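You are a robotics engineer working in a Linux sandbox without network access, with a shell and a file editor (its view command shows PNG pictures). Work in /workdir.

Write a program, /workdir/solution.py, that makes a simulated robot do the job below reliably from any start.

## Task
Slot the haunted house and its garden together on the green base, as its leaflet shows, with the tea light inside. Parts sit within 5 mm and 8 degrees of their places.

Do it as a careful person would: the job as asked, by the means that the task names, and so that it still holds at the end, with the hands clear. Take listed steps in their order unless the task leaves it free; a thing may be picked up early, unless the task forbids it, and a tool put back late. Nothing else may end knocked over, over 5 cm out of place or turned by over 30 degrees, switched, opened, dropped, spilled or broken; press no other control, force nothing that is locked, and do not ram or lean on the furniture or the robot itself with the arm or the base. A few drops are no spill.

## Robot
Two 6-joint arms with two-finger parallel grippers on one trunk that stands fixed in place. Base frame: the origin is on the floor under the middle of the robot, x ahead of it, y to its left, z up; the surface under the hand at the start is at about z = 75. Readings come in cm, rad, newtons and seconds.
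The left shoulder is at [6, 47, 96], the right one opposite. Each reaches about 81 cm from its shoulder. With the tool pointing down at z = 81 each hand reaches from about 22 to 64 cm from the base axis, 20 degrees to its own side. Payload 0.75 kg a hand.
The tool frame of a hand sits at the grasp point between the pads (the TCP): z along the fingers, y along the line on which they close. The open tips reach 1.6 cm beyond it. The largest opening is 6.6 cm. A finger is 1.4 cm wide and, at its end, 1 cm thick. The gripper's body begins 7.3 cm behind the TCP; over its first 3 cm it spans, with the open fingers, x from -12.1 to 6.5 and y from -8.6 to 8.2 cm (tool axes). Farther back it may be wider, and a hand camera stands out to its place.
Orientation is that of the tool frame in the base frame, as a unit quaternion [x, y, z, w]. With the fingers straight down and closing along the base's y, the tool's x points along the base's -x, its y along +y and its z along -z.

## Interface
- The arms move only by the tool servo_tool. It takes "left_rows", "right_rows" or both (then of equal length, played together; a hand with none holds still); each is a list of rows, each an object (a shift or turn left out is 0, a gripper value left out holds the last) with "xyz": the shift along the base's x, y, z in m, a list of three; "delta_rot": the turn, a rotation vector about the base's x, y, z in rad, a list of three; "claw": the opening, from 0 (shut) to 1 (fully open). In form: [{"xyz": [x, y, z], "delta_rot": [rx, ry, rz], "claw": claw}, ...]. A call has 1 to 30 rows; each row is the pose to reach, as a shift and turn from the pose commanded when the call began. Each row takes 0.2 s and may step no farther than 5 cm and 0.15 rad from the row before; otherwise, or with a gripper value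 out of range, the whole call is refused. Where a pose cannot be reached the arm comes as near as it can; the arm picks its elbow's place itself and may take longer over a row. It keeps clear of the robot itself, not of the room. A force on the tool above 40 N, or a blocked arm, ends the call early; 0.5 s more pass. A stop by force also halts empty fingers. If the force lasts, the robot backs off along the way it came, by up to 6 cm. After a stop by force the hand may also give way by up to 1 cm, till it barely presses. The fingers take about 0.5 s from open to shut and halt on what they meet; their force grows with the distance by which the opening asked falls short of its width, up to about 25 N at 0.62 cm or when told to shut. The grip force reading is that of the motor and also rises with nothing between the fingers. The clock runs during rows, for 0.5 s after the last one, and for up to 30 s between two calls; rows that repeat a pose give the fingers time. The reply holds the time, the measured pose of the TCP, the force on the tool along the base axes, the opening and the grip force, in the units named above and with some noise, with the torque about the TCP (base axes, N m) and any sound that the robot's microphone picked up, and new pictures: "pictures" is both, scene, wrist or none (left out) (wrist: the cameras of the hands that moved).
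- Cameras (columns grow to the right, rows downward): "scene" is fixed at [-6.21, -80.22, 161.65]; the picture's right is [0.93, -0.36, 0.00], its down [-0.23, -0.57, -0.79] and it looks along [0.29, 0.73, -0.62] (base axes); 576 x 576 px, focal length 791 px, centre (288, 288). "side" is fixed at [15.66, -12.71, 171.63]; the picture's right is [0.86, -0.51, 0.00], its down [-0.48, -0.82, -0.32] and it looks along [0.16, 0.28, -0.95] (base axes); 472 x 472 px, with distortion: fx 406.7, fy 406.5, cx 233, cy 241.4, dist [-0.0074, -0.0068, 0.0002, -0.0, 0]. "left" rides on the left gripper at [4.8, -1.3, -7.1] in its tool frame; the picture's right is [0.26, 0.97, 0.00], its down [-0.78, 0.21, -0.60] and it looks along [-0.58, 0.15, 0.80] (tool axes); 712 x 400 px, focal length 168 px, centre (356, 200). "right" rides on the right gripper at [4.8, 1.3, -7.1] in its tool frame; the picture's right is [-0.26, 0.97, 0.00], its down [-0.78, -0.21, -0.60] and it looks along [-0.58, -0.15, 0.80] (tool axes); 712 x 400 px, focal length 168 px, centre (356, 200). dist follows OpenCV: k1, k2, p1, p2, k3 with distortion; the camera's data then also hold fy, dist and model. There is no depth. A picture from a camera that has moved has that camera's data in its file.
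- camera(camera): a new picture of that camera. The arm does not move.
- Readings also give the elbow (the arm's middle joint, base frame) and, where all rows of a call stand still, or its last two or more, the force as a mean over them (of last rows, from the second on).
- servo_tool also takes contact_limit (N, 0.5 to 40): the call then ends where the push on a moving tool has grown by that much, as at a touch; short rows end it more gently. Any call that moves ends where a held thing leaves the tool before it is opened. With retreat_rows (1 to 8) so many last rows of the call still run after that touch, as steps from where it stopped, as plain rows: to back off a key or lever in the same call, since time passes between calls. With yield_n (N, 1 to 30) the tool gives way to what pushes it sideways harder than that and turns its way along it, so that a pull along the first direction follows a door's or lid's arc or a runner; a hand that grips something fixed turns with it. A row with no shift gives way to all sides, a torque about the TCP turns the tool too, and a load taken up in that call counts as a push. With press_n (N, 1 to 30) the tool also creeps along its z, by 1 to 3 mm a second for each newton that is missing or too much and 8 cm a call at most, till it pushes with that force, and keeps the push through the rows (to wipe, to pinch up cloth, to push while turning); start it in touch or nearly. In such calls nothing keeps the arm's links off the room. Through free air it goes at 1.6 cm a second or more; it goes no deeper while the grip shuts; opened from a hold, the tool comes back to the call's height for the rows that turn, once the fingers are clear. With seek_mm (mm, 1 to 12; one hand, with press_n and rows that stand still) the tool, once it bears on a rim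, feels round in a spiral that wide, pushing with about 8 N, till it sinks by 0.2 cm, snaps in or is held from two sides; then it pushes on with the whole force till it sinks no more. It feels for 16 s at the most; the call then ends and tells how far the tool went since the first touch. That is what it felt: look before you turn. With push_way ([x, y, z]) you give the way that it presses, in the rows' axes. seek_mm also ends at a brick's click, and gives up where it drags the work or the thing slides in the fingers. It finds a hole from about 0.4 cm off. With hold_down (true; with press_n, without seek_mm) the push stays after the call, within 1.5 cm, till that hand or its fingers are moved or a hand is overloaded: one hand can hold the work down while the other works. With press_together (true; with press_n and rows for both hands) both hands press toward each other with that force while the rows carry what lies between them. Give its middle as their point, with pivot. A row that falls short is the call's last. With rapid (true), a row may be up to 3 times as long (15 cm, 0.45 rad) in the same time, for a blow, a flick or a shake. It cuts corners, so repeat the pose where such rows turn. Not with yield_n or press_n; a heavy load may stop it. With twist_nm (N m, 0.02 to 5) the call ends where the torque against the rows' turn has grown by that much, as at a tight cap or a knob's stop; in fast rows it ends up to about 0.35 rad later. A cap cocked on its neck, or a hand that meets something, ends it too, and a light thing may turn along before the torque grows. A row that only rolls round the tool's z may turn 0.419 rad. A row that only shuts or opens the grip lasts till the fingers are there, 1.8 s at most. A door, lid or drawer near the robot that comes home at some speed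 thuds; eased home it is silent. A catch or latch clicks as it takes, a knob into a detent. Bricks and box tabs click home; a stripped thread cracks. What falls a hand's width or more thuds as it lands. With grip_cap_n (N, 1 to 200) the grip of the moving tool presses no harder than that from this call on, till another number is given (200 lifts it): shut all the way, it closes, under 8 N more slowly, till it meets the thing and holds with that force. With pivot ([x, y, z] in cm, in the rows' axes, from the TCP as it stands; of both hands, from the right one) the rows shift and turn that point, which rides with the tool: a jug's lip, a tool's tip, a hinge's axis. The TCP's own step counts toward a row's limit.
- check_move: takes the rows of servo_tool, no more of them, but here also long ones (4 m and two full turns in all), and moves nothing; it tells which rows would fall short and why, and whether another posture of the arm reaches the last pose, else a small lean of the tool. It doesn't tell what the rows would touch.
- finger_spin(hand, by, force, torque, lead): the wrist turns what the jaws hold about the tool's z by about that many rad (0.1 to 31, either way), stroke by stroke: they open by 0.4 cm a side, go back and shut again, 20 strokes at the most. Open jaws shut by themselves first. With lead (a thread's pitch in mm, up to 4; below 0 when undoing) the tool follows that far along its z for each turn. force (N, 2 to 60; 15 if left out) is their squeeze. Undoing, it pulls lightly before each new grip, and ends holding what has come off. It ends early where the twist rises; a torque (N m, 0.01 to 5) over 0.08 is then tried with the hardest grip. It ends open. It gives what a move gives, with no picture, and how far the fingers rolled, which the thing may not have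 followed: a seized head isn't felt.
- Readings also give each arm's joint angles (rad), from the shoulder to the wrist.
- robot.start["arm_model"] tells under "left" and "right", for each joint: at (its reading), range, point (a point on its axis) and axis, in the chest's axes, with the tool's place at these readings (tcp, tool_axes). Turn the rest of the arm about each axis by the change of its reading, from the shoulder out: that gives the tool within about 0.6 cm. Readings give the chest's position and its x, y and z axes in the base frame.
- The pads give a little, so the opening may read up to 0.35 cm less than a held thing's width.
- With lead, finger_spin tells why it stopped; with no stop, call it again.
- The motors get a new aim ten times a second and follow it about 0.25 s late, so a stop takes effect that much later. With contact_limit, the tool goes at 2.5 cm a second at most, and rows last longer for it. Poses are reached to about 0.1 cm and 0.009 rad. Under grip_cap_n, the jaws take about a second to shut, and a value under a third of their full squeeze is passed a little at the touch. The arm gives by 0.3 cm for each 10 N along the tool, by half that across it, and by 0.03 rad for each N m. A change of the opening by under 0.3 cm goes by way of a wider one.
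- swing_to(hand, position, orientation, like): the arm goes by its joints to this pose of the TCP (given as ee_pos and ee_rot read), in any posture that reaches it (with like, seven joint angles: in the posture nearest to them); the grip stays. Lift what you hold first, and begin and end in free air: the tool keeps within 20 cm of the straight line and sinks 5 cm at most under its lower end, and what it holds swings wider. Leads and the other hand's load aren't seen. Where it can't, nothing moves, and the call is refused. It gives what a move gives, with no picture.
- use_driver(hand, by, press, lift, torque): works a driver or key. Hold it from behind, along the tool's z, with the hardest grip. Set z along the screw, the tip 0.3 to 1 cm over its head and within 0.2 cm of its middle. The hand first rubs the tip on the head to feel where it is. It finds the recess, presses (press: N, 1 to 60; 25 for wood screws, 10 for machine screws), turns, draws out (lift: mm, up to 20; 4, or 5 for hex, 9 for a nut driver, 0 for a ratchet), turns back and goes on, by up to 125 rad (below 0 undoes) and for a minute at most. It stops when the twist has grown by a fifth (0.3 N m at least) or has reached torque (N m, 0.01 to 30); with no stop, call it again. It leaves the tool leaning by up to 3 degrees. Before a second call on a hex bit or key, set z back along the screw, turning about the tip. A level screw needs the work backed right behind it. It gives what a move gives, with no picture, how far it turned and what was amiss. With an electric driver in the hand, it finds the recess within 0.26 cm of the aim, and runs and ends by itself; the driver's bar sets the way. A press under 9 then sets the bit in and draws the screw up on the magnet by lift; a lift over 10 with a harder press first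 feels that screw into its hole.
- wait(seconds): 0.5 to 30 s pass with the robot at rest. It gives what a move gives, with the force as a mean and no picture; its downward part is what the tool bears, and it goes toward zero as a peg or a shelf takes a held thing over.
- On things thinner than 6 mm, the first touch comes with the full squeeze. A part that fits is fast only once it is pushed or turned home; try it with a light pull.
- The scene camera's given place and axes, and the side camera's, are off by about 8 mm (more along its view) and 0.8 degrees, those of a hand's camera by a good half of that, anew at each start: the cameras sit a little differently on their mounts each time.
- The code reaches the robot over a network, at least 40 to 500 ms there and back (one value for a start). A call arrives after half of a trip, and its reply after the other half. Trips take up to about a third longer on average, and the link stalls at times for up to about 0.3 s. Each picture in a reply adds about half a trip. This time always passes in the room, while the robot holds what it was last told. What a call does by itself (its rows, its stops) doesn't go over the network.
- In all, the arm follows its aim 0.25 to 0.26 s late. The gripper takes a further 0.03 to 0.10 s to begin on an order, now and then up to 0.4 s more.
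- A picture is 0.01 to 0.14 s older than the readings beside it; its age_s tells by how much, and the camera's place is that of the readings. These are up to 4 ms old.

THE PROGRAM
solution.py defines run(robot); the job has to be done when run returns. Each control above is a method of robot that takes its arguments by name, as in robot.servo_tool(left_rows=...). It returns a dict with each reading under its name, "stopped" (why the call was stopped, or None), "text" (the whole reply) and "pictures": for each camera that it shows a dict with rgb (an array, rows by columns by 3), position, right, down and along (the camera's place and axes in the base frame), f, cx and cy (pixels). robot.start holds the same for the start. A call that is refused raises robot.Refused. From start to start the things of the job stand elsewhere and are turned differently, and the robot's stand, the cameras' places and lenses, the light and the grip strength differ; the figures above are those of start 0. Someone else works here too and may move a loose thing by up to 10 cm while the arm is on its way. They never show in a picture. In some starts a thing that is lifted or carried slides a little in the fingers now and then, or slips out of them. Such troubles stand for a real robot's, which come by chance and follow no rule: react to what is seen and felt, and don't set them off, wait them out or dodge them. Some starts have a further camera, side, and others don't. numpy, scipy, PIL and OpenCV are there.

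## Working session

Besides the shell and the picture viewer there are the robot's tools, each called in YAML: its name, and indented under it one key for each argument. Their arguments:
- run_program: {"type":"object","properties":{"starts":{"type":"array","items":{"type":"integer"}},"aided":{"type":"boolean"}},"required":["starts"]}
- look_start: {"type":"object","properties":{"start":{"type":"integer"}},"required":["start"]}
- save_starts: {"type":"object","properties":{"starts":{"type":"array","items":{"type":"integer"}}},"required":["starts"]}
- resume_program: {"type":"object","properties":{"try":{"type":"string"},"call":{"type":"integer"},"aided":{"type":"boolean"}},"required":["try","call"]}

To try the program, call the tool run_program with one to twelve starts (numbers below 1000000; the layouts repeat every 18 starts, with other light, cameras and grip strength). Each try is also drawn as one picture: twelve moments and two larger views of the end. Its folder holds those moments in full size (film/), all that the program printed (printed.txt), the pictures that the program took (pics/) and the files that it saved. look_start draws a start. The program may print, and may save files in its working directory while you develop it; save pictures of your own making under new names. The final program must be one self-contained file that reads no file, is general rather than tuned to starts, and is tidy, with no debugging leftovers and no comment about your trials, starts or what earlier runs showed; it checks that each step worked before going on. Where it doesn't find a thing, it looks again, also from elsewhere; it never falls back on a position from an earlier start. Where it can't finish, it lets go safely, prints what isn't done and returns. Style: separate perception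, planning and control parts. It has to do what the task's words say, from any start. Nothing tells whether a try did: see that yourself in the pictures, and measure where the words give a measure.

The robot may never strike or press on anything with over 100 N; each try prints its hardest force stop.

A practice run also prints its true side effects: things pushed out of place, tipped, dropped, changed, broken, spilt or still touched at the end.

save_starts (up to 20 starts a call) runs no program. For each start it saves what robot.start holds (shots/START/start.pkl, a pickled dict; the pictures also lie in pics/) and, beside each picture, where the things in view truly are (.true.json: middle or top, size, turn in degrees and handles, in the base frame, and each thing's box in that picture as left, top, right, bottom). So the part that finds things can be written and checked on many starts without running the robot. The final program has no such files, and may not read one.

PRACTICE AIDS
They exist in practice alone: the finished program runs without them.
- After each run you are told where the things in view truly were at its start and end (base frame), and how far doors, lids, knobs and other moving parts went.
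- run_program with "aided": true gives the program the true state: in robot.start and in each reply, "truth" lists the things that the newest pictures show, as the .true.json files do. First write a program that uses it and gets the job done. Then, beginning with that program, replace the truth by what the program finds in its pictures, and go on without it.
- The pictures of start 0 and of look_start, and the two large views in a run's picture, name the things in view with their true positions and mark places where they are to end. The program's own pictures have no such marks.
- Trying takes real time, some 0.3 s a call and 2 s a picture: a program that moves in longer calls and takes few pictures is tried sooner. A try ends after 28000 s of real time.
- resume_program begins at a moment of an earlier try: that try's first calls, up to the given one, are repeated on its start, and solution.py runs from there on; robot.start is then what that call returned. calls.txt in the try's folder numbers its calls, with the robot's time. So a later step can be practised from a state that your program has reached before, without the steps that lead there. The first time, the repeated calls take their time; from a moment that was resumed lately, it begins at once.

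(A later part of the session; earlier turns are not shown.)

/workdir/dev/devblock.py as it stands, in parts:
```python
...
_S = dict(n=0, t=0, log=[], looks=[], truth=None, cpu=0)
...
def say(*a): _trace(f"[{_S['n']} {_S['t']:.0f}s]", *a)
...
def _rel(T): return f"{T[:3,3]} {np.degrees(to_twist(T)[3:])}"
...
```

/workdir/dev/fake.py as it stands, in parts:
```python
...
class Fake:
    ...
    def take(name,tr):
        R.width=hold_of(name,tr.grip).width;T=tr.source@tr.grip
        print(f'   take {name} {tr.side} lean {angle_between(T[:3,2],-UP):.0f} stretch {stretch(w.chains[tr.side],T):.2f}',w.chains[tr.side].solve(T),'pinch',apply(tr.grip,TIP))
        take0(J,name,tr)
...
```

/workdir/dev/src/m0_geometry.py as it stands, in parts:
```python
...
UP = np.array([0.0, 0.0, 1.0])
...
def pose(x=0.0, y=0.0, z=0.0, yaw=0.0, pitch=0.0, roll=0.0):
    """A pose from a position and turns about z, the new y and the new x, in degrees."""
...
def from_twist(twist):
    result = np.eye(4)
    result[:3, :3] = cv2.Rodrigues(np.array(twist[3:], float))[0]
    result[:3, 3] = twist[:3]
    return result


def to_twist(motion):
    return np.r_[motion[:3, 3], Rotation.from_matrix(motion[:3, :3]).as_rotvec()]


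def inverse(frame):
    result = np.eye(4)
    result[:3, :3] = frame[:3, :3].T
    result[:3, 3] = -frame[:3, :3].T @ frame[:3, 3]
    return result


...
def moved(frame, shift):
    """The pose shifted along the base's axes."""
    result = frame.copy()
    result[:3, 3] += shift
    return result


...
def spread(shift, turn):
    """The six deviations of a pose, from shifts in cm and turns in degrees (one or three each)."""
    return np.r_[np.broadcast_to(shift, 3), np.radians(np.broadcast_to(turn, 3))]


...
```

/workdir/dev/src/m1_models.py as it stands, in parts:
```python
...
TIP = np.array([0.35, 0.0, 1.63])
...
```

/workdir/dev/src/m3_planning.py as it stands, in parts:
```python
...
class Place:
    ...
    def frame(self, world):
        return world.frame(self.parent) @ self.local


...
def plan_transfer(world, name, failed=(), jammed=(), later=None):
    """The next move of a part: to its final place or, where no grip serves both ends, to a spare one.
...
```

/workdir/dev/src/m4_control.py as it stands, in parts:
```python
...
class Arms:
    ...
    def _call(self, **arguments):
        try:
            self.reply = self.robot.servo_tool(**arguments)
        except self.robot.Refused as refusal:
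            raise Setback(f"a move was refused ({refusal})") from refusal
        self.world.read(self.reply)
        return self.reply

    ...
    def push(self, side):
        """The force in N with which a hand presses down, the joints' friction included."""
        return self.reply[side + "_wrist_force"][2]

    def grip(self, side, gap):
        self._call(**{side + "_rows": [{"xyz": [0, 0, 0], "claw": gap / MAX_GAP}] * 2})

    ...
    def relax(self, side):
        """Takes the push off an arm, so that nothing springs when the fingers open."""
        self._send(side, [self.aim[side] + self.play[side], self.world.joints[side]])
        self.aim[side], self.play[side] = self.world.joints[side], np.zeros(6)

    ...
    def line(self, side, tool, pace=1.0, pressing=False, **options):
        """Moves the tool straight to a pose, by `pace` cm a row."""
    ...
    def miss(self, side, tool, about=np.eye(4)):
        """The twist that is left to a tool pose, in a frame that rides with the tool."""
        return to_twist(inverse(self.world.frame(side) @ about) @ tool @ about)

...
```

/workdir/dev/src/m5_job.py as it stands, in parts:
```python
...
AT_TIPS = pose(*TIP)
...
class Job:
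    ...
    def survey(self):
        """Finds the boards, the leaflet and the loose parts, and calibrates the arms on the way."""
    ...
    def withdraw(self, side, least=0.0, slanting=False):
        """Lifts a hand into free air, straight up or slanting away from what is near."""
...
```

```bash
cd /workdir; grep XX runs/028_start77/trace.txt | cut -c1-220; echo; grep XX runs/028_start75/trace.txt | cut -c1-220; cat dev/devblock.py; cat dev/build.py
```

```text
[64 231s] XX at moon right [ 58.4 -14.   81.5 -90.    0. ]
[75 243s] XX moon 10 dy 0.12 r -0.9 y 0.4 mv -0.09 g 12.0 11.6 11.0 0.31 pull -6.8 rise -0.07 STUCK [-0.1 -0.1  0.  -2.   2. ] [-0.1 -0.2  0.  -3.   2. ]
[83 252s] XX moon 10 dy -0.01 r 0.5 y 0.5 mv 0.07 g 11.1 10.7 11.2 0.33 pull -5.2 rise 0.06   
[97 265s] XX moon full dy -0.01 r 0.3 y 0.2 mv 0.02 g 33.0 33.1 32.8 0.26 pull -10.5 rise 0.03 STUCK [-0.2 -0.2  0.  -3.   1. ] [-0.1 -0.2  0.  -3.   2. ]
[105 276s] XX moon 10 dy -0.07 r 0.1 y 0.3 mv 0.15 g 11.5 11.4 10.7 0.31 pull -5.2 rise 0.12   
[115 287s] XX moon 10 dy -0.17 r 0.0 y -0.2 mv 0.17 g 11.1 11.2 8.8 0.33 pull -6.2 rise 0.10 STUCK [-0.2 -0.2  0.  -3.   1. ] [-0.1 -0.2  0.  -3.   2. ]
[125 297s] XX moon full dy -0.04 r 1.0 y 0.3 mv 0.13 g 32.8 33.2 33.1 0.27 pull -7.7 rise 0.02 STUCK [-0.2 -0.2  0.  -3.   1. ] [-0.1 -0.2  0.  -3.   2. ]
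[136 309s] XX moon 10 dy -0.04 r 0.4 y -0.7 mv 0.09 g 11.0 11.5 8.1 0.33 pull -7.4 rise 0.07 STUCK [-0.2 -0.2  0.  -3.   1. ] [-0.1 -0.2  0.  -3.   2. ]
[146 320s] XX moon 10 dy -0.15 r 0.2 y -0.4 mv 0.22 g 11.5 11.6 9.7 0.33 pull -7.1 rise 0.06 STUCK [-0.2 -0.2  0.  -3.   1. ] [-0.1 -0.2  0.  -3.   2. ]
[156 330s] XX moon full dy -0.03 r -0.5 y -0.1 mv -0.03 g 33.1 32.9 32.9 0.3 pull -12.3 rise 0.03 STUCK [-0.1 -0.2  0.  -2.   2. ] [-0.1 -0.2  0.  -3.   2. ]
[167 342s] XX moon 10 dy -0.04 r 0.2 y 0.0 mv 0.12 g 11.2 11.3 11.6 0.3 pull -5.8 rise 0.03 STUCK [-0.3 -0.2  0.  -2.   1. ] [-0.1 -0.2  0.  -3.   2. ]
[179 355s] XX moon 10 dy 0.12 r -0.8 y -0.0 mv -0.11 g 10.9 10.9 11.1 0.32 pull -8.2 rise -0.03 STUCK [-0.2 -0.2  0.  -3.   1. ] [-0.1 -0.2  0.  -3.   2. ]
[190 366s] XX moon full dy 0.04 r 0.3 y 0.2 mv 0.04 g 32.9 32.9 32.7 0.28 pull -11.6 rise -0.01 STUCK [-0.2 -0.2  0.  -3.   1. ] [-0.1 -0.2  0.  -3.   2. ]
[201 378s] XX moon 10 dy 0.01 r 1.0 y -0.7 mv 0.08 g 11.0 11.0 8.4 0.31 pull -6.0 rise 0.36 STUCK [-0.2 -0.2  0.  -3.   1. ] [-0.1 -0.2  0.  -3.   2. ]
[211 390s] XX moon 10 dy 0.04 r -0.2 y -0.4 mv 0.04 g 11.2 11.4 12.7 0.35 pull -3.2 rise -0.02   
[223 401s] XX moon full dy 0.10 r -0.0 y 0.7 mv -0.06 g 33.2 32.3 32.9 0.23 pull -10.6 rise 0.01 STUCK [-0.2 -0.2  0.  -3.   1. ] [-0.1 -0.2  0.  -3.   2. ]
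[233 411s] XX moon full dy -0.04 r 0.3 y -1.4 mv 0.07 g 33.0 32.7 33.1 0.29 pull -9.6 rise 0.01 STUCK [-0.2 -0.2  0.  -2.   1. ] [-0.1 -0.2  0.  -3.   2. ]
[246 423s] XX moon full dy -0.01 r 0.7 y 0.2 mv 0.12 g 32.8 33.3 32.8 0.23 pull -10.3 rise 0.05 STUCK [-0.2 -0.2  0.  -3.   1. ] [-0.1 -0.2  0.  -3.   2. ]
[259 435s] XX moon full dy -0.01 r 0.4 y -0.8 mv 0.04 g 33.2 32.9 32.8 0.26 pull -8.3 rise 0.05 STUCK [-0.2 -0.2  0.  -3.   1. ] [-0.1 -0.2  0.  -3.   2. ]
[272 447s] XX moon full dy -0.01 r 0.7 y 0.7 mv 0.05 g 33.5 32.6 32.7 0.23 pull -8.5 rise 0.05 STUCK [-0.2 -0.2  0.  -3.   1. ] [-0.1 -0.2  0.  -3.   2. ]
[283 458s] XX moon full dy 0.10 r 0.2 y 0.7 mv -0.00 g 32.7 32.9 32.8 0.25 pull -10.1 rise 0.07 STUCK [-0.2 -0.2  0.  -3.   1. ] [-0.1 -0.2  0.  -3.   2. ]
[294 469s] XX moon full dy -0.14 r 0.6 y -0.4 mv 0.19 g 33.0 32.7 33.7 0.27 pull -13.6 rise 0.03 STUCK [-0.2 -0.2  0.  -3.   1. ] [-0.1 -0.2  0.  -3.   2. ]
[305 479s] XX moon full dy -0.01 r -0.0 y 0.3 mv 0.06 g 33.1 32.9 33.3 0.25 pull -12.2 rise -0.05 STUCK [-0.2 -0.2  0.  -3.   1. ] [-0.1 -0.2  0.  -3.   2. ]
[315 489s] XX moon full dy -0.01 r -0.5 y -0.9 mv 0.03 g 32.7 32.7 33.1 0.28 pull -6.7 rise -0.10 STUCK [-0.1 -0.2  0.  -2.   2. ] [-0.1 -0.2  0.  -3.   2. ]
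[326 500s] XX moon full dy -0.12 r 0.9 y -0.4 mv 0.11 g 33.3 33.4 32.8 0.3 pull -9.8 rise -0.03 STUCK [-0.2 -0.2  0.  -3.   1. ] [-0.1 -0.2  0.  -3.   2. ]
[327 501s] XX end [-0.1 -0.2  0.  -3.   2. ]
[333 513s] XX at forked tree right [ 54.2  -9.8  80.9 -90.    0. ]
[342 523s] XX fork 10 dy 0.02 r 0.6 y -0.9 mv 0.08 g 10.7 10.1 11.3 0.29 pull -2.5 rise 0.49   
[353 535s] XX fork 10 dy -0.10 r -0.8 y 1.1 mv -0.02 g 10.7 10.3 10.7 0.28 pull -4.9 rise 0.17   
[365 546s] XX fork full dy -0.05 r 0.0 y -0.1 mv 0.03 g 33.0 32.3 33.0 0.3 pull -3.7 rise 0.46   
[373 555s] XX fork 10 dy 0.13 r 0.5 y 0.3 mv -0.02 g 10.1 10.4 10.4 0.3 pull -3.2 rise 0.28   
[381 564s] XX fork 10 dy -0.00 r 0.0 y 0.2 mv -0.01 g 10.0 10.7 10.6 0.28 pull -3.4 rise 0.44   
[389 572s] XX fork full dy 0.06 r -0.6 y 0.7 mv -0.06 g 32.8 33.2 32.5 0.27 pull -4.5 rise 0.54   
[398 582s] XX fork 10 dy 0.07 r 1.5 y -0.7 mv 0.13 g 9.6 10.7 10.4 0.3 pull -2.6 rise 0.26   
[406 591s] XX fork 10 dy 0.02 r 0.2 y 0.9 mv -0.06 g 10.9 11.0 10.2 0.3 pull -4.5 rise 0.18   
[415 600s] XX fork full dy -0.21 r -0.9 y -0.3 mv 0.06 g 33.0 33.3 32.5 0.24 pull -3.3 rise 0.16   
[424 610s] XX fork 10 dy -0.13 r 1.4 y -0.1 mv 0.13 g 10.9 11.3 10.2 0.29 pull -3.7 rise 0.45   
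[432 619s] XX fork 10 dy 0.12 r 1.2 y 0.1 mv 0.04 g 10.8 10.1 10.4 0.28 pull -3.2 rise 0.74   
[442 629s] XX fork full dy -0.06 r -0.4 y -0.8 mv 0.05 g 32.8 33.7 33.4 0.27 pull -1.5 rise 0.51   
[451 639s] XX fork 10 dy -0.00 r 0.3 y 0.4 mv 0.04 g 10.4 10.3 10.9 0.29 pull -4.9 rise 0.05   
[460 649s] XX fork 10 dy 0.02 r -0.3 y 0.0 mv -0.08 g 10.6 11.3 10.6 0.31 pull -3.6 rise 0.34   
[472 660s] XX fork full dy 0.17 r -0.0 y -1.0 mv -0.09 g 33.0 32.5 32.3 0.3 pull -3.7 rise 0.48   
[482 670s] XX fork full dy -0.01 r 0.1 y -0.2 mv 0.02 g 32.4 32.7 33.2 0.28 pull -3.5 rise 0.44   
[490 678s] XX fork full dy -0.13 r -0.8 y -0.6 mv -0.01 g 33.4 32.6 32.8 0.3 pull -3.1 rise 0.41   
[499 687s] XX fork full dy 0.15 r 0.4 y 0.1 mv -0.05 g 33.3 33.2 33.1 0.3 pull -4.3 rise 0.06   
[509 696s] XX fork full dy -0.17 r -0.2 y 0.0 mv 0.11 g 33.5 33.3 32.6 0.29 pull -2.9 rise 0.58   
[521 708s] XX fork full dy -0.11 r 0.5 y -0.2 mv 0.14 g 32.5 33.2 33.1 0.25 pull -3.7 rise 0.32   
[530 717s] XX fork full dy -0.19 r -0.3 y -0.2 mv 0.13 g 33.0 33.2 32.6 0.25 pull -2.5 rise 0.58   
[541 727s] XX fork full dy 0.02 r 1.0 y -0.7 mv -0.38 g 32.6 33.5 33.6 0.32 pull -5.2 rise 0.00   
[552 738s] XX fork full dy 0.08 r -0.5 y -0.2 mv -0.37 g 33.4 33.7 33.0 0.26 pull -10.9 rise -0.04 STUCK [ 0.3 -0.1  0.   0.   0. ] [ 0.3 -0.1  0.   0.   0. ]
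[565 750s] XX fork full dy 0.06 r 0.5 y -0.6 mv -0.27 g 33.1 33.0 33.5 0.31 pull -12.1 rise -0.03 STUCK [ 0.2 -0.1  0.   0.   1. ] [ 0.3 -0.1  0.   0.   1. ]
[566 751s] XX end [ 0.3 -0.1  0.   0.   1. ]

[42 167s] XX at moon right [ 48.4  -9.   81.5 -90.    0. ]
[50 177s] XX moon 10 dy -0.00 r -0.5 y 0.1 mv -0.06 g 11.2 11.3 10.9 0.27 pull -3.8 rise 0.36   
[61 190s] XX moon 10 dy 0.13 r 0.8 y 0.2 mv 0.02 g 11.3 11.1 8.8 0.27 pull -2.4 rise 0.69   
[70 200s] XX moon full dy -0.09 r 0.4 y -0.0 mv 0.12 g 32.8 32.8 32.6 0.24 pull -2.8 rise 0.52   
[78 210s] XX moon 10 dy 0.01 r -0.3 y 0.6 mv -0.05 g 10.5 10.6 11.5 0.28 pull -3.2 rise 0.41   
[87 221s] XX moon 10 dy -0.11 r -0.1 y -0.1 mv -0.02 g 11.4 10.8 11.1 0.29 pull -3.6 rise 0.48   
[96 231s] XX moon full dy -0.06 r 1.2 y 0.4 mv 0.04 g 32.3 33.4 32.8 0.23 pull -3.4 rise 0.41   
[105 241s] XX moon 10 dy -0.07 r 0.0 y -0.4 mv 0.01 g 10.6 11.1 10.8 0.27 pull -3.5 rise 0.64   
[113 251s] XX moon 10 dy -0.10 r 0.4 y -0.3 mv 0.00 g 11.3 10.9 10.8 0.27 pull -2.1 rise 0.53   
[124 263s] XX moon full dy 0.08 r 0.0 y -0.1 mv -0.06 g 32.6 32.6 33.5 0.23 pull -3.1 rise 0.58   
[133 274s] XX moon 10 dy -0.15 r 0.6 y 0.0 mv 0.12 g 11.0 11.0 10.9 0.3 pull -4.7 rise 0.32   
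[143 285s] XX moon 10 dy 0.11 r -1.4 y 0.1 mv -0.28 g 11.3 11.2 11.2 0.29 pull -3.2 rise 0.41   
[153 296s] XX moon full dy 0.00 r 0.7 y -0.4 mv -0.05 g 33.3 33.4 32.9 0.26 pull -3.4 rise 0.46   
[162 306s] XX moon 10 dy 0.08 r 0.4 y -0.8 mv -0.03 g 10.4 11.5 10.4 0.28 pull -3.5 rise 0.47   
[170 316s] XX moon 10 dy -0.09 r 0.2 y -0.2 mv -0.01 g 10.8 11.4 11.0 0.27 pull -2.5 rise 0.54   
[179 326s] XX moon full dy -0.02 r 0.6 y 0.4 mv 0.02 g 33.3 33.1 32.8 0.22 pull -4.3 rise 0.41   
[189 336s] XX moon full dy -0.05 r 0.2 y -1.1 mv -0.01 g 33.0 33.2 33.5 0.22 pull -7.8 rise 0.28 STUCK [ 0.  -0.1  0.3  1.   0. ] [ 0.1 -0.1  0.   0.   1. ]
[197 345s] XX moon full dy -0.09 r 0.6 y 0.4 mv -0.03 g 32.5 33.3 33.1 0.22 pull -2.7 rise 0.49   
[206 354s] XX moon full dy 0.15 r 0.2 y -0.7 mv -0.03 g 32.8 33.0 33.3 0.23 pull -5.2 rise 0.36   
[214 362s] XX moon full dy -0.05 r 0.5 y 0.5 mv -0.05 g 32.4 32.9 32.0 0.25 pull -3.5 rise 0.45   
[222 371s] XX moon full dy 0.10 r 0.3 y 0.5 mv 0.02 g 32.7 33.3 33.0 0.24 pull -4.0 rise 0.57   
[230 380s] XX moon full dy -0.12 r 0.4 y -0.8 mv 0.10 g 32.6 33.0 32.9 0.22 pull -3.4 rise 0.40   
[240 390s] XX moon full dy 0.05 r -0.2 y 0.5 mv -0.09 g 33.0 32.9 32.4 0.24 pull -14.1 rise 0.07 STUCK [-0.2 -0.1  0.  -3.   1. ] [-0.1 -0.1  0.  -3.   2. ]
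[250 400s] XX moon full dy -0.02 r -0.4 y -0.8 mv -0.04 g 32.7 32.8 33.3 0.27 pull -8.9 rise -0.02 STUCK [-0.2 -0.2  0.  -2.   2. ] [-0.1 -0.2  0.  -3.   2. ]
[260 411s] XX moon full dy -0.15 r 1.1 y -0.2 mv 0.19 g 33.3 33.1 32.8 0.28 pull -11.4 rise 0.02 STUCK [-0.2 -0.3  0.  -3.   1. ] [-0.1 -0.2  0.  -3.   2. ]
[261 412s] XX end [-0.1 -0.2  0.  -3.   2. ]
[270 432s] XX at forked tree left [ 44.2  -4.8  80.9 -90.    0. ]
[282 445s] XX fork 10 dy 0.10 r 0.0 y -0.7 mv -0.06 g 10.4 10.3 10.7 0.29 pull -1.2 rise 0.55   
[290 454s] XX fork 10 dy -0.11 r -0.4 y 1.1 mv 0.06 g 10.6 10.6 10.5 0.28 pull -3.2 rise 0.35   
[300 465s] XX fork full dy 0.01 r -0.1 y 0.3 mv -0.00 g 32.8 32.5 32.9 0.27 pull -2.8 rise 0.62   
[308 475s] XX fork 10 dy 0.01 r 0.3 y -0.1 mv 0.12 g 9.8 9.9 10.5 0.26 pull -1.9 rise 0.41   
[316 484s] XX fork 10 dy -0.05 r -0.3 y 0.1 mv 0.03 g 10.9 10.3 0.0 0.29 pull -1.8 rise 0.64   
[327 496s] XX fork full dy 0.07 r -0.7 y 0.7 mv -0.10 g 33.4 33.3 33.4 0.28 pull -1.3 rise 1.04   
[336 506s] XX fork 10 dy 0.01 r 1.5 y -0.3 mv -0.20 g 11.7 11.6 11.7 0.23 pull -1.7 rise 0.63   
[344 516s] XX fork 10 dy -0.11 r 0.1 y 0.8 mv -0.04 g 10.7 11.0 10.8 0.27 pull -3.3 rise 0.38   
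[352 525s] XX fork full dy -0.29 r -0.9 y 0.0 mv -0.04 g 33.3 33.0 33.1 0.27 pull -2.6 rise 0.59   
[360 535s] XX fork 10 dy -0.00 r 0.9 y -0.1 mv 0.16 g 10.6 10.6 10.5 0.26 pull -1.9 rise 0.40   
[368 545s] XX fork 10 dy 0.06 r 0.7 y -0.2 mv -0.01 g 11.3 11.4 11.0 0.28 pull -2.2 rise 0.63   
[376 554s] XX fork full dy -0.03 r -0.8 y -0.7 mv -0.03 g 32.7 33.0 32.5 0.14 pull -2.8 rise 0.70   
[384 563s] XX fork 10 dy 0.03 r -0.0 y 0.4 mv 0.05 g 14.9 14.7 14.6 0.02 pull -2.6 rise 0.44   
[393 573s] XX fork 10 dy -0.07 r -0.2 y 0.5 mv 0.00 g 17.0 17.0 17.0 0.0 pull -2.5 rise 0.50   
[401 582s] XX fork full dy -0.04 r 0.1 y -0.9 mv -0.01 g 25.4 25.6 25.6 0.03 pull -1.4 rise 0.45   
[402 583s] XX end [ 0.   4.3 -3.2  0.  84. ]


# ---- development hooks ----
import os, pickle, time, json, traceback
np.set_printoptions(precision=2, suppress=True, linewidth=200)
_CFG = json.load(open('/workdir/dev/cfg.json'))
_S = dict(n=0, t=0, log=[], looks=[], truth=None, cpu=0)
_print = print
def _trace(*a):
    with open('trace.txt', 'a') as o: _print(*a, file=o)
def print(*a, **k): _trace(*a); _print(*a, **k)
def say(*a): _trace(f"[{_S['n']} {_S['t']:.0f}s]", *a)
class _Robot:
    def __init__(s, robot): s.r = robot; s.start = robot.start; s.Refused = robot.Refused
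    def __getattr__(s, name):
        def call(**k):
            rep = getattr(s.r, name)(**k); _S['n'] += 1; _S['t'] = rep.get('time_s', _S['t'])
            if rep.get('truth'): _S['truth'] = rep['truth']
            _S['log'].append(dict(n=_S['n'], name=name, args=k, **{a: b for a, b in rep.items() if a != 'pictures'}))
            if rep.get('stopped'): say('   STOP', str(rep['stopped'])[:110])
            t = rep.get('text', '')
            for line in t.split('\n'):
                if 'sound' in line.lower() or 'short' in line.lower() or 'heard' in line.lower(): say('   TEXT', line[:200])
            return rep
        return call
def _snap(w):
    return {k: copy.copy(v) for k, v in w.__dict__.items() if k != 'chains'}
_track0 = track
def track(world, view, name):
    r = _track0(world, view, name)
    view.__dict__.setdefault('seen', {})[name] = (round(float(r.amount)), round(float(r.share), 2))
    return r
_best0 = track_best
def track_best(world, views, name, *a):
    r = _best0(world, views, name, *a)
    for v, s in zip(views, r): v.__dict__.setdefault('seen', {})[name] = (round(float(s.amount)), round(float(s.share), 2))
    return r
_pictures0 = Arms.pictures
def _pictures(self, sides):
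    views = _pictures0(self, sides)
    _S['looks'].append(dict(n=_S['n'], before=_snap(self.world), views=[(v.side, cv2.imencode('.png', self.reply['pictures'][v.side]['rgb'])[1]) for v in views], truth=self.reply.get('truth')))
    return views
Arms.pictures = _pictures
def _rel(T): return f"{T[:3,3]} {np.degrees(to_twist(T)[3:])}"
def _logged(f, held):
    def g(self, *a, **k):
        _S['depth'] = _S.get('depth', 0) + 1
        try: r = f(self, *a, **k)
        finally: _S['depth'] -= 1
        if _S['depth'] or not _S['looks']: return r
        w = self.world; L = _S['looks'][-1]; focus = a[0] if held else k.get('focus')
        L.update(after=_snap(w), focus=focus, seen=[dict(v.seen) for v in self.views])
        with open('looks.pkl', 'ab') as o: pickle.dump(L, o)
        _S['looks'].clear()
        msg = ' | '.join(f"{v.side[0]}: base {v.seen.get('base')}" + (f" F {v.seen.get(focus)}" if focus else '') for v in self.views)
        if focus and focus in w.local:
            msg += f"  in base {_rel(w.within(focus, 'base'))}"
            if w.parent[focus] in SIDES: msg += f" tip {pinch_frame(w, focus)[:3,3]} lean {angle_between(w.local[focus][:3,2], -UP):.0f} {r}"
        bad = [(v.side[0], n, s) for v in self.views for n, s in v.seen.items() if s[0] > 35 and s[1] < 0.35 and n != focus]
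        say('   look', msg, bad or '')
        return r
    return g
Job.look = _logged(Job.look, False); Job.look_at_load = _logged(Job.look_at_load, True)
_find0 = find
def find(world, views, name, *a, **k):
    t = time.process_time(); r = _find0(world, views, name, *a, **k)
    say('   find', name, len(views), r, f"{world.parent[name]} {_rel(world.frame(name))} tilt {angle_between(world.frame(name)[:3,2], UP):.0f}" if r else '', f"{time.process_time() - t:.1f}s")
    return r
def _wrap(cls, name, show=lambda *a, **k: '', after=None):
    f = getattr(cls, name, None)
    if f is None: return
    def g(self, *a, **k):
        if show: say(name, show(self, *a, **k))
        r = f(self, *a, **k)
        if after: say(' ', name, '->', after(self, r, *a, **k))
        return r
    setattr(cls, name, g)
exec(open('/workdir/dev/hooks.py').read())
def run(robot):
    R = _Robot(robot)
    if _CFG.get('state'):
        R.start = dict(robot.start); R.start['pictures'] = {a: dict(f=168, cx=356, cy=200, rgb=np.zeros((400, 712, 3))) for a in SIDES}
        R.start.setdefault('arm_model', pickle.load(open('/workdir/dev/model.pkl', 'rb')))
    job = Job(R); steps = list(STEPS); t0 = time.process_time()
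    fit0 = job.fit
    def fit(name, *a, **k):
        if _CFG.get('only') and name not in _CFG['only']: return job.in_place(name)
        if _CFG.get('state') and job.in_place(name) and not k.get('unsure'): return True
        pickle.dump(dict(world=_snap(job.world), aim=job.arms.aim, play=job.arms.play, extra={k: v for k, v in job.__dict__.items() if k not in ('world', 'arms', 'views', 'sightings', 'fit', 'survey', 'pair_pumpkins')}), open(f"state_{_S['n']}.pkl", 'wb'))
        say('=====', name, k or ''); return fit0(name, *a, **k)
    job.fit = fit
    if _CFG.get('state'):
        st = pickle.load(open(_CFG['state'], 'rb')); job.world.__dict__.update(st['world']); job.world.read(robot.start)
        job.arms.aim, job.arms.play = st['aim'], st['play']; job.__dict__.update(st['extra']); job.survey = job.pair_pumpkins = lambda: None; globals()['hemmed_in'] = lambda *a: False
        _S['n'] = int(_CFG['state'].split('_')[-1][:-4])
    try: exec(open(_CFG['exp']).read(), globals() | dict(job=job, world=job.world, arms=job.arms, G=globals())) if _CFG.get('exp') else job.run()
    except Exception: print('\n'.join(l[:160] for l in traceback.format_exc().split('\n') if '^^' not in l))
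    finally:
        pickle.dump(_S['log'], open('log.pkl', 'wb')); say('cpu', time.process_time() - t0)
        pickle.dump(_snap(job.world), open('end.pkl', 'wb'))
"""build.py [dev] [only=a,b] [state=path]"""
import glob,sys,json
src=''.join(open(f).read() for f in sorted(glob.glob('/workdir/dev/src/m*.py')))
cfg=dict(a.split('=') for a in sys.argv[1:] if '=' in a)
if 'only' in cfg: cfg['only']=cfg['only'].split(',')
if 'dev' in sys.argv:
    src+=open('/workdir/dev/devblock.py').read().replace("json.load(open('/workdir/dev/cfg.json'))",repr(cfg)).replace("exec(open('/workdir/dev/hooks.py').read())",open('/workdir/dev/hooks.py').read())
compile(src,'solution.py','exec');open('/workdir/solution.py','w').write(src);print(len(src.split('\n')),'lines',cfg)
```

```bash
cd /workdir; cat > dev/x32.py <<'EOF'
job.survey()
class Halt(Exception): pass
def reach(name):
    tr = plan_transfer(world, name)
    last = {}
    g0, s0 = arms.grip, arms.settle
    def g(side, gap):
        if gap == 0: raise Halt
        return g0(side, gap)
    def s(side, tool, *a, **k): last['T'] = tool; return s0(side, tool, *a, **k)
    arms.grip, arms.settle = g, s
    try: job.take(name, tr)
    except Halt: pass
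    finally: del arms.grip, arms.settle
    return tr.side, last['T']
def truth(name, side):
    arms._call(pictures='scene', **{side + '_rows': [{'xyz': [0, 0, 0]}]})
    return np.array([[*t['centre'], t['yaw'], t.get('tilt', 0)] for t in _S['truth'] if name.split()[0] in t['name']][0])
rng = np.random.default_rng(2)
def force(side): return np.array(arms.reply[side + '_wrist_force'])
def free_it(name, side, b, t0):
    P = world.frame(name)
    for kind, amount in (('pitch', 4), ('pitch', 8), ('pitch', 12), ('yaw', 12), ('pitch', 16), ('yaw', 25), ('pitch', 16)):
        for s in (1, -1, 0):
            turn = pose(roll=s * amount) if kind == 'pitch' else pose(yaw=s * amount)
            arms.line(side, moved(P @ turn @ inverse(P) @ b, 0.7 * UP), 0.4, pressing=True)
            t = truth(name, side) - t0
            say(f"XX    {kind} {s * amount} f {force(side)} rise {world.frame(side)[2, 3] - b[2, 3]:.2f} gap {world.gaps[side]} {t}")
        if t[2] > 0.35 and arms.push(side) > -5.3: return True
        if world.gaps[side] < 0.1: return False
def trial(name, side, T, t0):
    aim = T @ pose(*TIP) @ from_twist(rng.standard_normal(6) * spread((0.1, 0.12, 0.05), (1, 0.7, 1.2))) @ pose(*-TIP)
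    arms.line(side, aim, 0.5)
    m = arms.miss(side, T, AT_TIPS); a = world.frame(side)
    arms.grip(side, 0)
    d = to_twist(inverse(a) @ world.frame(side)); gp = world.gaps[side]
    arms.relax(side); b = world.frame(side)
    arms.line(side, moved(b, 0.6 * UP), 0.4, pressing=True); pull = arms.push(side); rise = world.frame(side)[2, 3] - b[2, 3]
    stuck = pull < -5.8
    t1 = truth(name, side) - t0 if stuck else np.zeros(5)
    stuck = stuck and t1[2] < 0.15
    say(f"XX {name[:4]} dx {-m[0]:.2f} dy {-m[1]:.2f} dz {-m[2]:.2f} r {-np.degrees(m[3]):.1f} y {-np.degrees(m[5]):.1f} mv {d[1]:.2f} {gp} pull {pull} rise {rise:.2f} {'STUCK ' + str(t1) if stuck else ''}")
    ok = free_it(name, side, b, t0) if stuck else True
    arms.line(side, moved(b, -0.5 * UP), 0.4, pressing=True); arms.relax(side)
    arms.grip(side, 1.9)
    if stuck or rng.random() < 0.12:
        t2 = truth(name, side) - t0; say('XX    after', ok, t2)
        if abs(t2[2]) > 0.25: return True
    return not ok or gp < 0.1
for name in ('moon', 'forked tree'):
    side, T = reach(name); t0 = truth(name, side); say('XX at', name, side, t0, _rel(inverse(world.frame(name)) @ T @ AT_TIPS))
    for k in range(45):
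        if trial(name, side, T, t0): break
    say('XX end', truth(name, side) - t0)
    job.withdraw(side)
EOF
python3 dev/build.py dev exp=/workdir/dev/x32.py; grep -n "^def pose" -A12 dev/src/m0*.py
```

```text
2802 lines {'exp': '/workdir/dev/x32.py'}
30:def pose(x=0.0, y=0.0, z=0.0, yaw=0.0, pitch=0.0, roll=0.0):
31-    """A pose from a position and turns about z, the new y and the new x, in degrees."""
32-    result = np.eye(4)
33-    result[:3, 3] = x, y, z
34-    if yaw or pitch or roll:
35-        result[:3, :3] = Rotation.from_euler("ZYX", [yaw, pitch, roll], degrees=True).as_matrix()
36-    return result
37-
38-
39-def from_twist(twist):
40-    result = np.eye(4)
41-    result[:3, :3] = cv2.Rodrigues(np.array(twist[3:], float))[0]
42-    result[:3, 3] = twist[:3]
```

run_program:
  starts: [75,77]
  aided: true

```text
start 75: the program ran to its end; ended at 338 s after 188 calls; force stops 0; side effects: none; picture: runs/029_start75/film.png
truly, at the start (base frame, cm): slotted lawn base middle [32.7, 16.2, 75.7], turned -88.0 degrees; rear house wall middle [47.5, 39.5, 81.2], turned -90.0 degrees; door house wall middle [43.3, 39.5, 81.2], turned -90.0 degrees; short house wall middle [39.1, 39.5, 78.8], turned -90.0 degrees; short house wall middle [34.9, 39.5, 78.8], turned -90.0 degrees; plywood bat middle [35.8, -12.8, 77.2], turned -90.0 degrees; forked tree middle [44.2, -4.8, 80.9], turned -90.0 degrees; tall tree middle [44.2, -13.4, 80.9], turned -90.0 degrees; plywood moon middle [48.4, -9.0, 81.5], turned -90.0 degrees; plywood ghost middle [40.0, -13.0, 78.8], turned -90.0 degrees; plywood gravestone middle [35.8, -4.8, 77.9], turned -90.0 degrees; picket fence middle [30.7, 39.5, 77.4], turned -90.0 degrees; picket fence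 middle [26.5, 39.5, 77.4], turned -90.0 degrees; garden gate middle [40.0, -4.8, 78.3], turned -90.0 degrees; wooden pumpkin middle [24.1, -15.5, 76.8], turned -108.0 degrees; wooden pumpkin middle [47.6, -19.3, 76.3], turned 131.0 degrees
truly, at the end (base frame, cm): slotted lawn base middle [32.7, 16.2, 75.7], turned -88.0 degrees; rear house wall middle [47.5, 39.5, 81.2], turned -90.0 degrees; door house wall middle [43.3, 39.5, 81.2], turned -90.0 degrees; short house wall middle [39.1, 39.5, 78.8], turned -90.0 degrees; short house wall middle [34.9, 39.5, 78.8], turned -90.0 degrees; plywood bat middle [35.8, -12.8, 77.2], turned -90.0 degrees; forked tree middle [44.2, -0.4, 77.7], turned -90.0 degrees; tall tree middle [44.2, -13.4, 80.9], turned -90.0 degrees; plywood moon middle [48.3, -9.1, 81.5], turned -93.0 degrees; plywood ghost middle [40.0, -13.0, 78.8], turned -90.0 degrees; plywood gravestone middle [35.8, -4.8, 77.9], turned -90.0 degrees; picket fence middle [30.7, 39.5, 77.4], turned -90.0 degrees; picket fence middle [26.5, 39.5, 77.4], turned -90.0 degrees; garden gate middle [40.0, -4.8, 78.3], turned -90.0 degrees; wooden pumpkin middle [24.1, -15.5, 76.8], turned -108.0 degrees; wooden pumpkin middle [47.6, -19.3, 76.3], turned 131.0 degrees

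start 77: the program ran to its end; ended at 640 s after 460 calls; force stops 0; side effects: none; picture: runs/029_start77/film.png
truly, at the start (base frame, cm): slotted lawn base middle [42.6, 12.0, 75.7], turned -90.0 degrees; rear house wall middle [57.5, 34.5, 81.2], turned -90.0 degrees; door house wall middle [53.3, 34.5, 81.2], turned -90.0 degrees; short house wall middle [49.1, 34.5, 78.8], turned -90.0 degrees; short house wall middle [44.9, 34.5, 78.8], turned -90.0 degrees; plywood bat middle [45.8, -17.8, 77.2], turned -90.0 degrees; forked tree middle [54.2, -9.8, 80.9], turned -90.0 degrees; tall tree middle [54.2, -18.4, 80.9], turned -90.0 degrees; plywood moon middle [58.4, -14.0, 81.5], turned -90.0 degrees; plywood ghost middle [50.0, -18.0, 78.8], turned -90.0 degrees; plywood gravestone middle [45.8, -9.8, 77.9], turned -90.0 degrees; picket fence middle [40.7, 34.5, 77.4], turned -90.0 degrees; picket fence middle [36.5, 34.5, 77.4], turned -90.0 degrees; garden gate middle [50.0, -9.8, 78.3], turned -90.0 degrees; wooden pumpkin middle [65.3, -23.5, 76.4], turned -99.0 degrees; wooden pumpkin middle [63.6, -8.0, 76.3], turned -96.0 degrees
truly, at the end (base frame, cm): slotted lawn base middle [42.6, 12.0, 75.7], turned -90.0 degrees; rear house wall middle [57.5, 34.5, 81.2], turned -90.0 degrees; door house wall middle [53.3, 34.5, 81.2], turned -90.0 degrees; short house wall middle [49.1, 34.5, 78.8], turned -90.0 degrees; short house wall middle [44.9, 34.5, 78.8], turned -90.0 degrees; plywood bat middle [45.8, -17.8, 77.2], turned -90.0 degrees; forked tree middle [54.2, -9.8, 80.9], turned -90.0 degrees; tall tree middle [54.2, -18.4, 80.9], turned -90.0 degrees; plywood moon middle [58.3, -14.1, 81.5], turned -93.0 degrees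; plywood ghost middle [50.0, -18.0, 78.8], turned -90.0 degrees; plywood gravestone middle [45.8, -9.8, 77.9], turned -90.0 degrees; picket fence middle [40.7, 34.5, 77.4], turned -90.0 degrees; picket fence middle [36.5, 34.5, 77.4], turned -90.0 degrees; garden gate middle [50.0, -9.8, 78.3], turned -90.0 degrees; wooden pumpkin middle [65.3, -23.5, 76.4], turned -99.0 degrees; wooden pumpkin middle [63.6, -8.0, 76.3], turned -96.0 degrees
```

```bash
cd /workdir; grep XX runs/029_start75/trace.txt | cut -c1-170; echo; grep XX runs/029_start77/trace.txt | cut -c1-170
```

```text
[42 152s] XX at moon right [ 48.4  -9.   81.5 -90.    0. ] [0.  0.  8.6] [-117.56  117.56   18.62]
[47 157s] XX moon dx 0.05 dy 0.04 dz 0.08 r -2.6 y 1.4 mv -0.18 0.23 pull -15.2 rise 0.06 STUCK [-0.1 -0.1  0.  -2.   2. ]
[49 160s] XX    pitch 4 f [10.1 10.6 -7.3] rise 0.05 gap 0.31 [-0.2 -0.2  0.  -3.   1. ]
[51 162s] XX    pitch -4 f [-11.3  -9.8  -2.4] rise 0.12 gap 0.25 [ 0.  -0.1  0.  -3.   3. ]
[53 164s] XX    pitch 0 f [ 7.   7.5 -4.5] rise 0.13 gap 0.21 [-0.1 -0.2  0.  -3.   3. ]
[55 166s] XX    pitch 8 f [ 9.3 11.  -7.9] rise 0.30 gap 0.32 [-0.2 -0.4  0.1 -3.   2. ]
[57 170s] XX    pitch -8 f [-17.2 -16.9   4.9] rise 0.33 gap 0.27 [-0.1  0.1  0.1 -1.   3. ]
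[59 172s] XX    pitch 0 f [ 7.5  7.  -3.8] rise 0.30 gap 0.28 [-0.1  0.   0.1 -2.   3. ]
[61 175s] XX    pitch 12 f [  8.2  11.8 -10.8] rise 0.43 gap 0.32 [-0.2 -0.5  0.1 -3.   3. ]
[63 179s] XX    pitch -12 f [-21.6 -21.    4.2] rise 0.47 gap 0.29 [-0.2  0.3  0.1 -1.   5. ]
[65 182s] XX    pitch 0 f [ 8.2  9.  -4.7] rise 0.49 gap 0.24 [-0.1  0.1  0.1 -2.   4. ]
[67 184s] XX    yaw 12 f [-8.6 -4.3 -3.7] rise 0.45 gap 0.6 [ 0.  0.  0. -2.  3.]
[69 187s] XX    yaw -12 f [ 7.1  3.3 -2. ] rise 0.55 gap 0.38 [-0.2 -0.1  0.  -3.   2. ]
[71 190s] XX    yaw 0 f [-5.9 -3.3 -2.9] rise 0.50 gap 0.27 [-0.1 -0.1  0.  -3.   2. ]
[73 193s] XX    pitch 16 f [11.7 15.  -8.2] rise 0.58 gap 0.29 [-0.2 -0.6  0.1 -3.   4. ]
[74 194s] XX    pitch -16 f [14.  15.  -8.5] rise 0.56 gap 0.23 [-0.1 -0.6  0.1  0.   5. ]
[76 197s] XX    pitch 0 f [-9.2 -8.6  1.2] rise 0.63 gap 0.25 [ 0.  -0.2  0.  -2.   3. ]
[78 200s] XX    yaw 25 f [-10.4  -5.3  -1.4] rise 0.64 gap 0.94 [ 0.  -0.1  0.  -2.   3. ]
[80 205s] XX    yaw -25 f [4.1 1.8 0.5] rise 0.66 gap 0.81 [-0.2 -0.2  0.  -3.   1. ]
[82 208s] XX    yaw 0 f [-7.7 -4.8 -1.1] rise 0.63 gap 0.26 [-0.1 -0.2  0.  -3.   2. ]
[84 212s] XX    pitch 16 f [11.3 14.5 -7.2] rise 0.71 gap 0.28 [-0.2 -0.6  0.1 -3.   4. ]
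[85 212s] XX    pitch -16 f [11.5 13.3 -6.7] rise 0.75 gap 0.24 [-0.1 -0.6  0.1 -1.   5. ]
[87 216s] XX    pitch 0 f [-8.4 -7.2  1. ] rise 0.77 gap 0.25 [ 0.1 -0.3  0.  -2.   4. ]
[91 220s] XX    after None [-0.1 -0.1  0.  -3.   2. ]
[92 221s] XX end [-0.1 -0.1  0.  -3.   2. ]
[101 240s] XX at forked tree left [ 44.2  -4.8  80.9 -90.    0. ] [-0.    1.75  6.3 ] [117.56 117.56 -18.62]
[105 244s] XX fork dx 0.24 dy 0.09 dz -0.16 r -0.2 y -0.5 mv -0.08 0.27 pull -4.1 rise 0.35 
[112 251s] XX fork dx -0.22 dy -0.14 dz 0.31 r 0.5 y 0.1 mv 0.23 0.27 pull -2.3 rise 1.16 
[119 259s] XX fork dx 0.45 dy 0.09 dz 0.51 r 0.8 y 0.7 mv 0.02 0.28 pull -2.9 rise 0.69 
[126 267s] XX fork dx -0.25 dy -0.41 dz -0.39 r 0.9 y 1.3 mv 0.41 0.28 pull -1.5 rise 0.42 
[133 274s] XX fork dx -0.31 dy 0.06 dz -0.14 r 0.3 y -0.2 mv 0.07 0.27 pull -1.6 rise 0.63 
[140 283s] XX fork dx 0.43 dy 0.11 dz 0.28 r -0.7 y -0.7 mv -0.11 0.26 pull -2.5 rise 0.58 
[147 290s] XX fork dx 0.06 dy -0.05 dz 0.21 r -0.8 y 1.6 mv -0.02 0.26 pull -2.0 rise 0.41 
[154 298s] XX fork dx -0.14 dy 0.32 dz -0.08 r -0.4 y 1.1 mv -0.21 0.25 pull -2.1 rise 0.40 
[162 307s] XX fork dx 0.07 dy -0.00 dz 0.22 r -0.9 y -2.7 mv -0.03 0.28 pull -8.5 rise 0.39 
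[169 315s] XX fork dx 0.19 dy 0.15 dz -0.10 r -0.7 y -0.4 mv -0.11 0.24 pull -1.1 rise 1.15 
[176 323s] XX fork dx -0.03 dy 0.13 dz 0.22 r 0.3 y -0.8 mv -0.08 0.27 pull -2.0 rise 0.61 
[183 331s] XX fork dx 0.02 dy -0.07 dz 0.16 r -0.6 y 1.3 mv -0.02 0.0 pull -2.3 rise 0.99 
[187 336s] XX end [ 0.   4.4 -3.2  0.  84. ]

[64 220s] XX at moon right [ 58.4 -14.   81.5 -90.    0. ] [-0.  -0.   8.6] [-106.65  106.65   34.65]
[68 224s] XX moon dx 0.27 dy -0.11 dz 0.05 r -2.0 y 1.7 mv -0.21 0.23 pull -1.5 rise 0.58 
[75 232s] XX moon dx 0.06 dy 0.07 dz 0.31 r 0.8 y -0.3 mv 0.07 0.25 pull -4.0 rise 0.32 
[83 240s] XX moon dx 0.05 dy 0.14 dz -0.04 r -0.5 y -1.1 mv -0.08 0.25 pull -11.9 rise 0.08 STUCK [-0.1 -0.1  0.  -2.   2. ]
[85 242s] XX    pitch 4 f [10.3  6.2 -6.2] rise -0.03 gap 0.3 [-0.2 -0.2  0.  -3.   1. ]
[87 244s] XX    pitch -4 f [-6.2 -3.7  0.8] rise 0.14 gap 0.24 [-0.1 -0.1  0.  -3.   3. ]
[89 246s] XX    pitch 0 f [ 9.   4.7 -4.3] rise 0.10 gap 0.25 [-0.1 -0.2  0.  -3.   2. ]
[91 248s] XX    pitch 8 f [10.8  8.3 -7.2] rise 0.10 gap 0.27 [-0.2 -0.3  0.  -3.   2. ]
[93 251s] XX    pitch -8 f [-17.7  -9.5   0.8] rise 0.29 gap 0.27 [ 0.  0.  0. -3.  3.]
[95 254s] XX    pitch 0 f [ 0.6  1.4 -0.8] rise 0.19 gap 0.26 [-0.3 -0.1  0.  -1.   1. ]
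[97 256s] XX    pitch 12 f [13.4 10.8 -7.1] rise 0.23 gap 0.29 [-0.2 -0.4  0.1 -1.   3. ]
[99 260s] XX    pitch -12 f [-6.2 -7.8  8.6] rise 0.27 gap 0.29 [-0.1  0.2  0.1  0.   4. ]
[101 263s] XX    pitch 0 f [-10.9  -0.5  -9.7] rise 0.35 gap 0.24 [-0.1 -0.2  0.1 -2.   2. ]
[103 265s] XX    yaw 12 f [-1.  -0.1  1.9] rise -0.39 gap 0.67 [ 0.  -0.1  0.  -2.   4. ]
[105 268s] XX    yaw -12 f [ -2.4  -0.6 -10.3] rise 0.31 gap 0.58 [-0.1 -0.4  0.1 -1.   3. ]
[107 270s] XX    yaw 0 f [-9.6 -2.1 -1.1] rise 0.33 gap 0.27 [-0.1 -0.3  0.  -3.   2. ]
[109 273s] XX    pitch 16 f [ 4.2 10.6 -1.5] rise 0.38 gap 0.24 [-0.2 -0.5  0.1 -3.   4. ]
[110 274s] XX    pitch -16 f [ 7.7 10.8 -1.6] rise 0.29 gap 0.25 [-0.2 -0.6  0.1 -1.   4. ]
[112 277s] XX    pitch 0 f [-7.  -3.6  0.3] rise 0.38 gap 0.26 [ 0.  -0.3  0.   0.   4. ]
[113 278s] XX    yaw 25 f [-10.   -3.7   1.8] rise 0.44 gap 0.26 [-0.1 -0.2  0.  -3.   3. ]
[115 281s] XX    yaw -25 f [ 8.2  0.3 -2.1] rise 0.48 gap 0.91 [-0.2 -0.2  0.  -3.   2. ]
[117 284s] XX    yaw 0 f [-7.1 -2.5  0.9] rise 0.52 gap 0.25 [-0.1 -0.2  0.  -3.   2. ]
[119 287s] XX    pitch 16 f [ 7.4  8.8 -1.8] rise 0.37 gap 0.29 [-0.2 -0.5  0.1 -3.   3. ]
[120 288s] XX    pitch -16 f [ 8.8 10.  -1.6] rise 0.33 gap 0.22 [-0.2 -0.5  0.1 -1.   4. ]
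[122 291s] XX    pitch 0 f [-14.1  -6.7   2.4] rise 0.60 gap 0.26 [-0.1 -0.2  0.  -2.   3. ]
[126 296s] XX    after None [-0.1 -0.1  0.  -3.   2. ]
[127 297s] XX end [-0.1 -0.1  0.  -3.   2. ]
[136 310s] XX at forked tree right [ 54.2  -9.8  80.9 -90.    0. ] [-0.   -1.75  6.3 ] [-117.56  117.56   18.62]
[140 314s] XX fork dx 0.12 dy -0.14 dz 0.05 r 0.7 y 0.9 mv 0.14 0.27 pull -4.9 rise 0.13 
[147 321s] XX fork dx -0.15 dy -0.11 dz -0.14 r 0.9 y 1.1 mv 0.08 0.28 pull -4.1 rise 0.15 
[154 328s] XX fork dx 0.13 dy -0.18 dz 0.08 r 1.0 y -0.1 mv 0.25 0.26 pull -3.3 rise 0.39 
[161 336s] XX fork dx 0.34 dy 0.04 dz -0.11 r -0.7 y -0.2 mv -0.05 0.29 pull -2.8 rise 0.82 
[168 343s] XX fork dx -0.25 dy 0.13 dz 0.21 r -1.3 y 1.0 mv -0.10 0.28 pull -4.6 rise 0.13 
[175 350s] XX fork dx 0.16 dy 0.39 dz 0.36 r -0.6 y 1.2 mv -0.28 0.28 pull -4.8 rise 0.43 
[183 358s] XX fork dx -0.08 dy 0.11 dz -0.25 r -1.5 y -3.0 mv -0.09 0.26 pull -7.4 rise 0.19 
[190 365s] XX fork dx -0.06 dy 0.40 dz 0.11 r -1.1 y -0.7 mv -0.25 0.25 pull -2.0 rise 0.67 
[197 372s] XX fork dx -0.07 dy 0.26 dz -0.08 r 0.2 y -0.7 mv -0.04 0.27 pull -3.1 rise 0.53 
[204 379s] XX fork dx 0.03 dy 0.01 dz -0.24 r -0.9 y 1.5 mv -0.13 0.26 pull -4.4 rise 0.47 
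[211 387s] XX fork dx 0.34 dy -0.19 dz 0.11 r -0.7 y 0.3 mv 0.07 0.25 pull -3.5 rise 0.46 
[218 394s] XX fork dx -0.08 dy 0.05 dz -0.18 r -1.6 y 0.5 mv -0.12 0.27 pull -1.7 rise 0.80 
[225 401s] XX fork dx 0.14 dy 0.43 dz 0.34 r -0.6 y -1.3 mv 0.01 0.3 pull -2.9 rise 0.34 
[232 408s] XX fork dx 0.04 dy 0.02 dz 0.11 r 0.9 y -0.9 mv 0.15 0.25 pull -2.1 rise 0.25 
[239 415s] XX fork dx 0.03 dy 0.18 dz 0.06 r -0.1 y 0.9 mv -0.11 0.27 pull -4.2 rise 0.20 
[246 422s] XX fork dx 0.18 dy -0.02 dz 0.04 r -1.8 y 0.1 mv -0.12 0.27 pull -3.5 rise 0.26 
[253 429s] XX fork dx -0.02 dy 0.14 dz 0.13 r -0.6 y -0.4 mv -0.12 0.27 pull -2.7 rise 0.41 
[260 436s] XX fork dx 0.21 dy -0.30 dz 0.25 r -0.1 y -1.4 mv 0.27 0.26 pull -3.3 rise 0.49 
[268 444s] XX fork dx -0.37 dy 0.17 dz -0.10 r 1.0 y 0.2 mv 0.07 0.27 pull -6.6 rise 0.22 
[276 452s] XX fork dx 0.13 dy 0.13 dz -0.00 r 0.1 y 1.1 mv -0.10 0.28 pull -5.9 rise 0.14 
[283 459s] XX fork dx -0.05 dy -0.13 dz 0.06 r -2.1 y 0.1 mv 0.02 0.3 pull -3.0 rise 0.51 
[290 466s] XX fork dx -0.07 dy 0.10 dz 0.09 r -1.1 y 0.1 mv -0.01 0.28 pull -3.2 rise 0.45 
[298 474s] XX fork dx 0.01 dy 0.04 dz -0.02 r 0.3 y 1.5 mv -0.03 0.27 pull -8.0 rise 0.02 
[302 478s] XX    after True [0. 0. 0. 0. 0.]
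[306 482s] XX fork dx -0.04 dy 0.02 dz -0.12 r -0.3 y 0.7 mv 0.00 0.28 pull -2.0 rise 0.30 
[313 489s] XX fork dx 0.26 dy -0.40 dz 0.48 r 0.9 y -0.7 mv 0.44 0.31 pull -2.3 rise 0.63 
[320 496s] XX fork dx 0.10 dy 0.03 dz -0.12 r 1.6 y 0.3 mv 0.16 0.28 pull -4.7 rise 0.14 
[327 504s] XX fork dx 0.13 dy -0.12 dz -0.04 r 0.6 y -2.2 mv 0.15 0.27 pull -2.8 rise 0.34 
[334 511s] XX fork dx -0.00 dy 0.18 dz 0.23 r -0.2 y 0.5 mv -0.03 0.3 pull -3.3 rise 0.38 
[341 518s] XX fork dx 0.15 dy 0.25 dz 0.31 r -1.5 y 0.8 mv -0.29 0.29 pull -3.7 rise 0.09 
[348 525s] XX fork dx -0.08 dy 0.04 dz 0.30 r -0.7 y 1.6 mv 0.05 0.27 pull -5.7 rise 0.31 
[355 532s] XX fork dx -0.19 dy 0.53 dz 0.27 r 0.6 y 0.3 mv -0.30 0.28 pull -5.0 rise 0.06 
[362 539s] XX fork dx 0.07 dy -0.05 dz -0.15 r -1.6 y 0.2 mv -0.06 0.28 pull -3.8 rise 0.23 
[369 547s] XX fork dx 0.05 dy -0.18 dz -0.18 r -1.4 y 0.8 mv 0.04 0.27 pull -5.4 rise 0.22 
[376 554s] XX fork dx 0.15 dy -0.19 dz 0.22 r -1.0 y 2.5 mv 0.05 0.27 pull -5.2 rise 0.39 
[383 561s] XX fork dx -0.21 dy -0.04 dz -0.12 r -1.2 y -1.8 mv -0.04 0.26 pull -4.8 rise 0.33 
[387 565s] XX    after True [0. 0. 0. 0. 0.]
[391 569s] XX fork dx 0.01 dy -0.23 dz -0.03 r -1.4 y -1.0 mv 0.05 0.27 pull -3.7 rise 0.39 
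[398 576s] XX fork dx -0.23 dy 0.26 dz -0.10 r -0.3 y -1.0 mv -0.09 0.27 pull -4.6 rise 0.32 
[402 580s] XX    after True [ 0.  -0.1  0.   0.   0. ]
[406 584s] XX fork dx 0.19 dy -0.36 dz -0.05 r 0.8 y -0.4 mv 0.40 0.27 pull -2.9 rise 0.46 
[413 591s] XX fork dx -0.29 dy 0.01 dz -0.16 r 0.8 y 2.7 mv 0.03 0.29 pull -4.3 rise 0.33 
[420 598s] XX fork dx 0.03 dy -0.19 dz -0.36 r -0.7 y -0.6 mv 0.15 0.28 pull -3.2 rise 0.48 
[427 605s] XX fork dx 0.29 dy 0.34 dz 0.28 r -1.3 y 1.5 mv -0.28 0.29 pull -4.7 rise 0.29 
[434 613s] XX fork dx 0.18 dy -0.24 dz 0.38 r 0.5 y 0.7 mv 0.29 0.3 pull -2.1 rise 0.69 
[441 620s] XX fork dx 0.03 dy -0.16 dz -0.40 r -1.6 y 2.6 mv 0.01 0.24 pull -3.0 rise 0.55 
[448 627s] XX fork dx -0.07 dy 0.12 dz 0.19 r -0.1 y 1.5 mv -0.03 0.26 pull -5.8 rise 0.25 
[455 634s] XX fork dx -0.02 dy 0.11 dz -0.24 r -1.5 y 1.2 mv -0.17 0.26 pull -1.9 rise 0.38 
[459 638s] XX end [0. 0. 0. 0. 0.]
```

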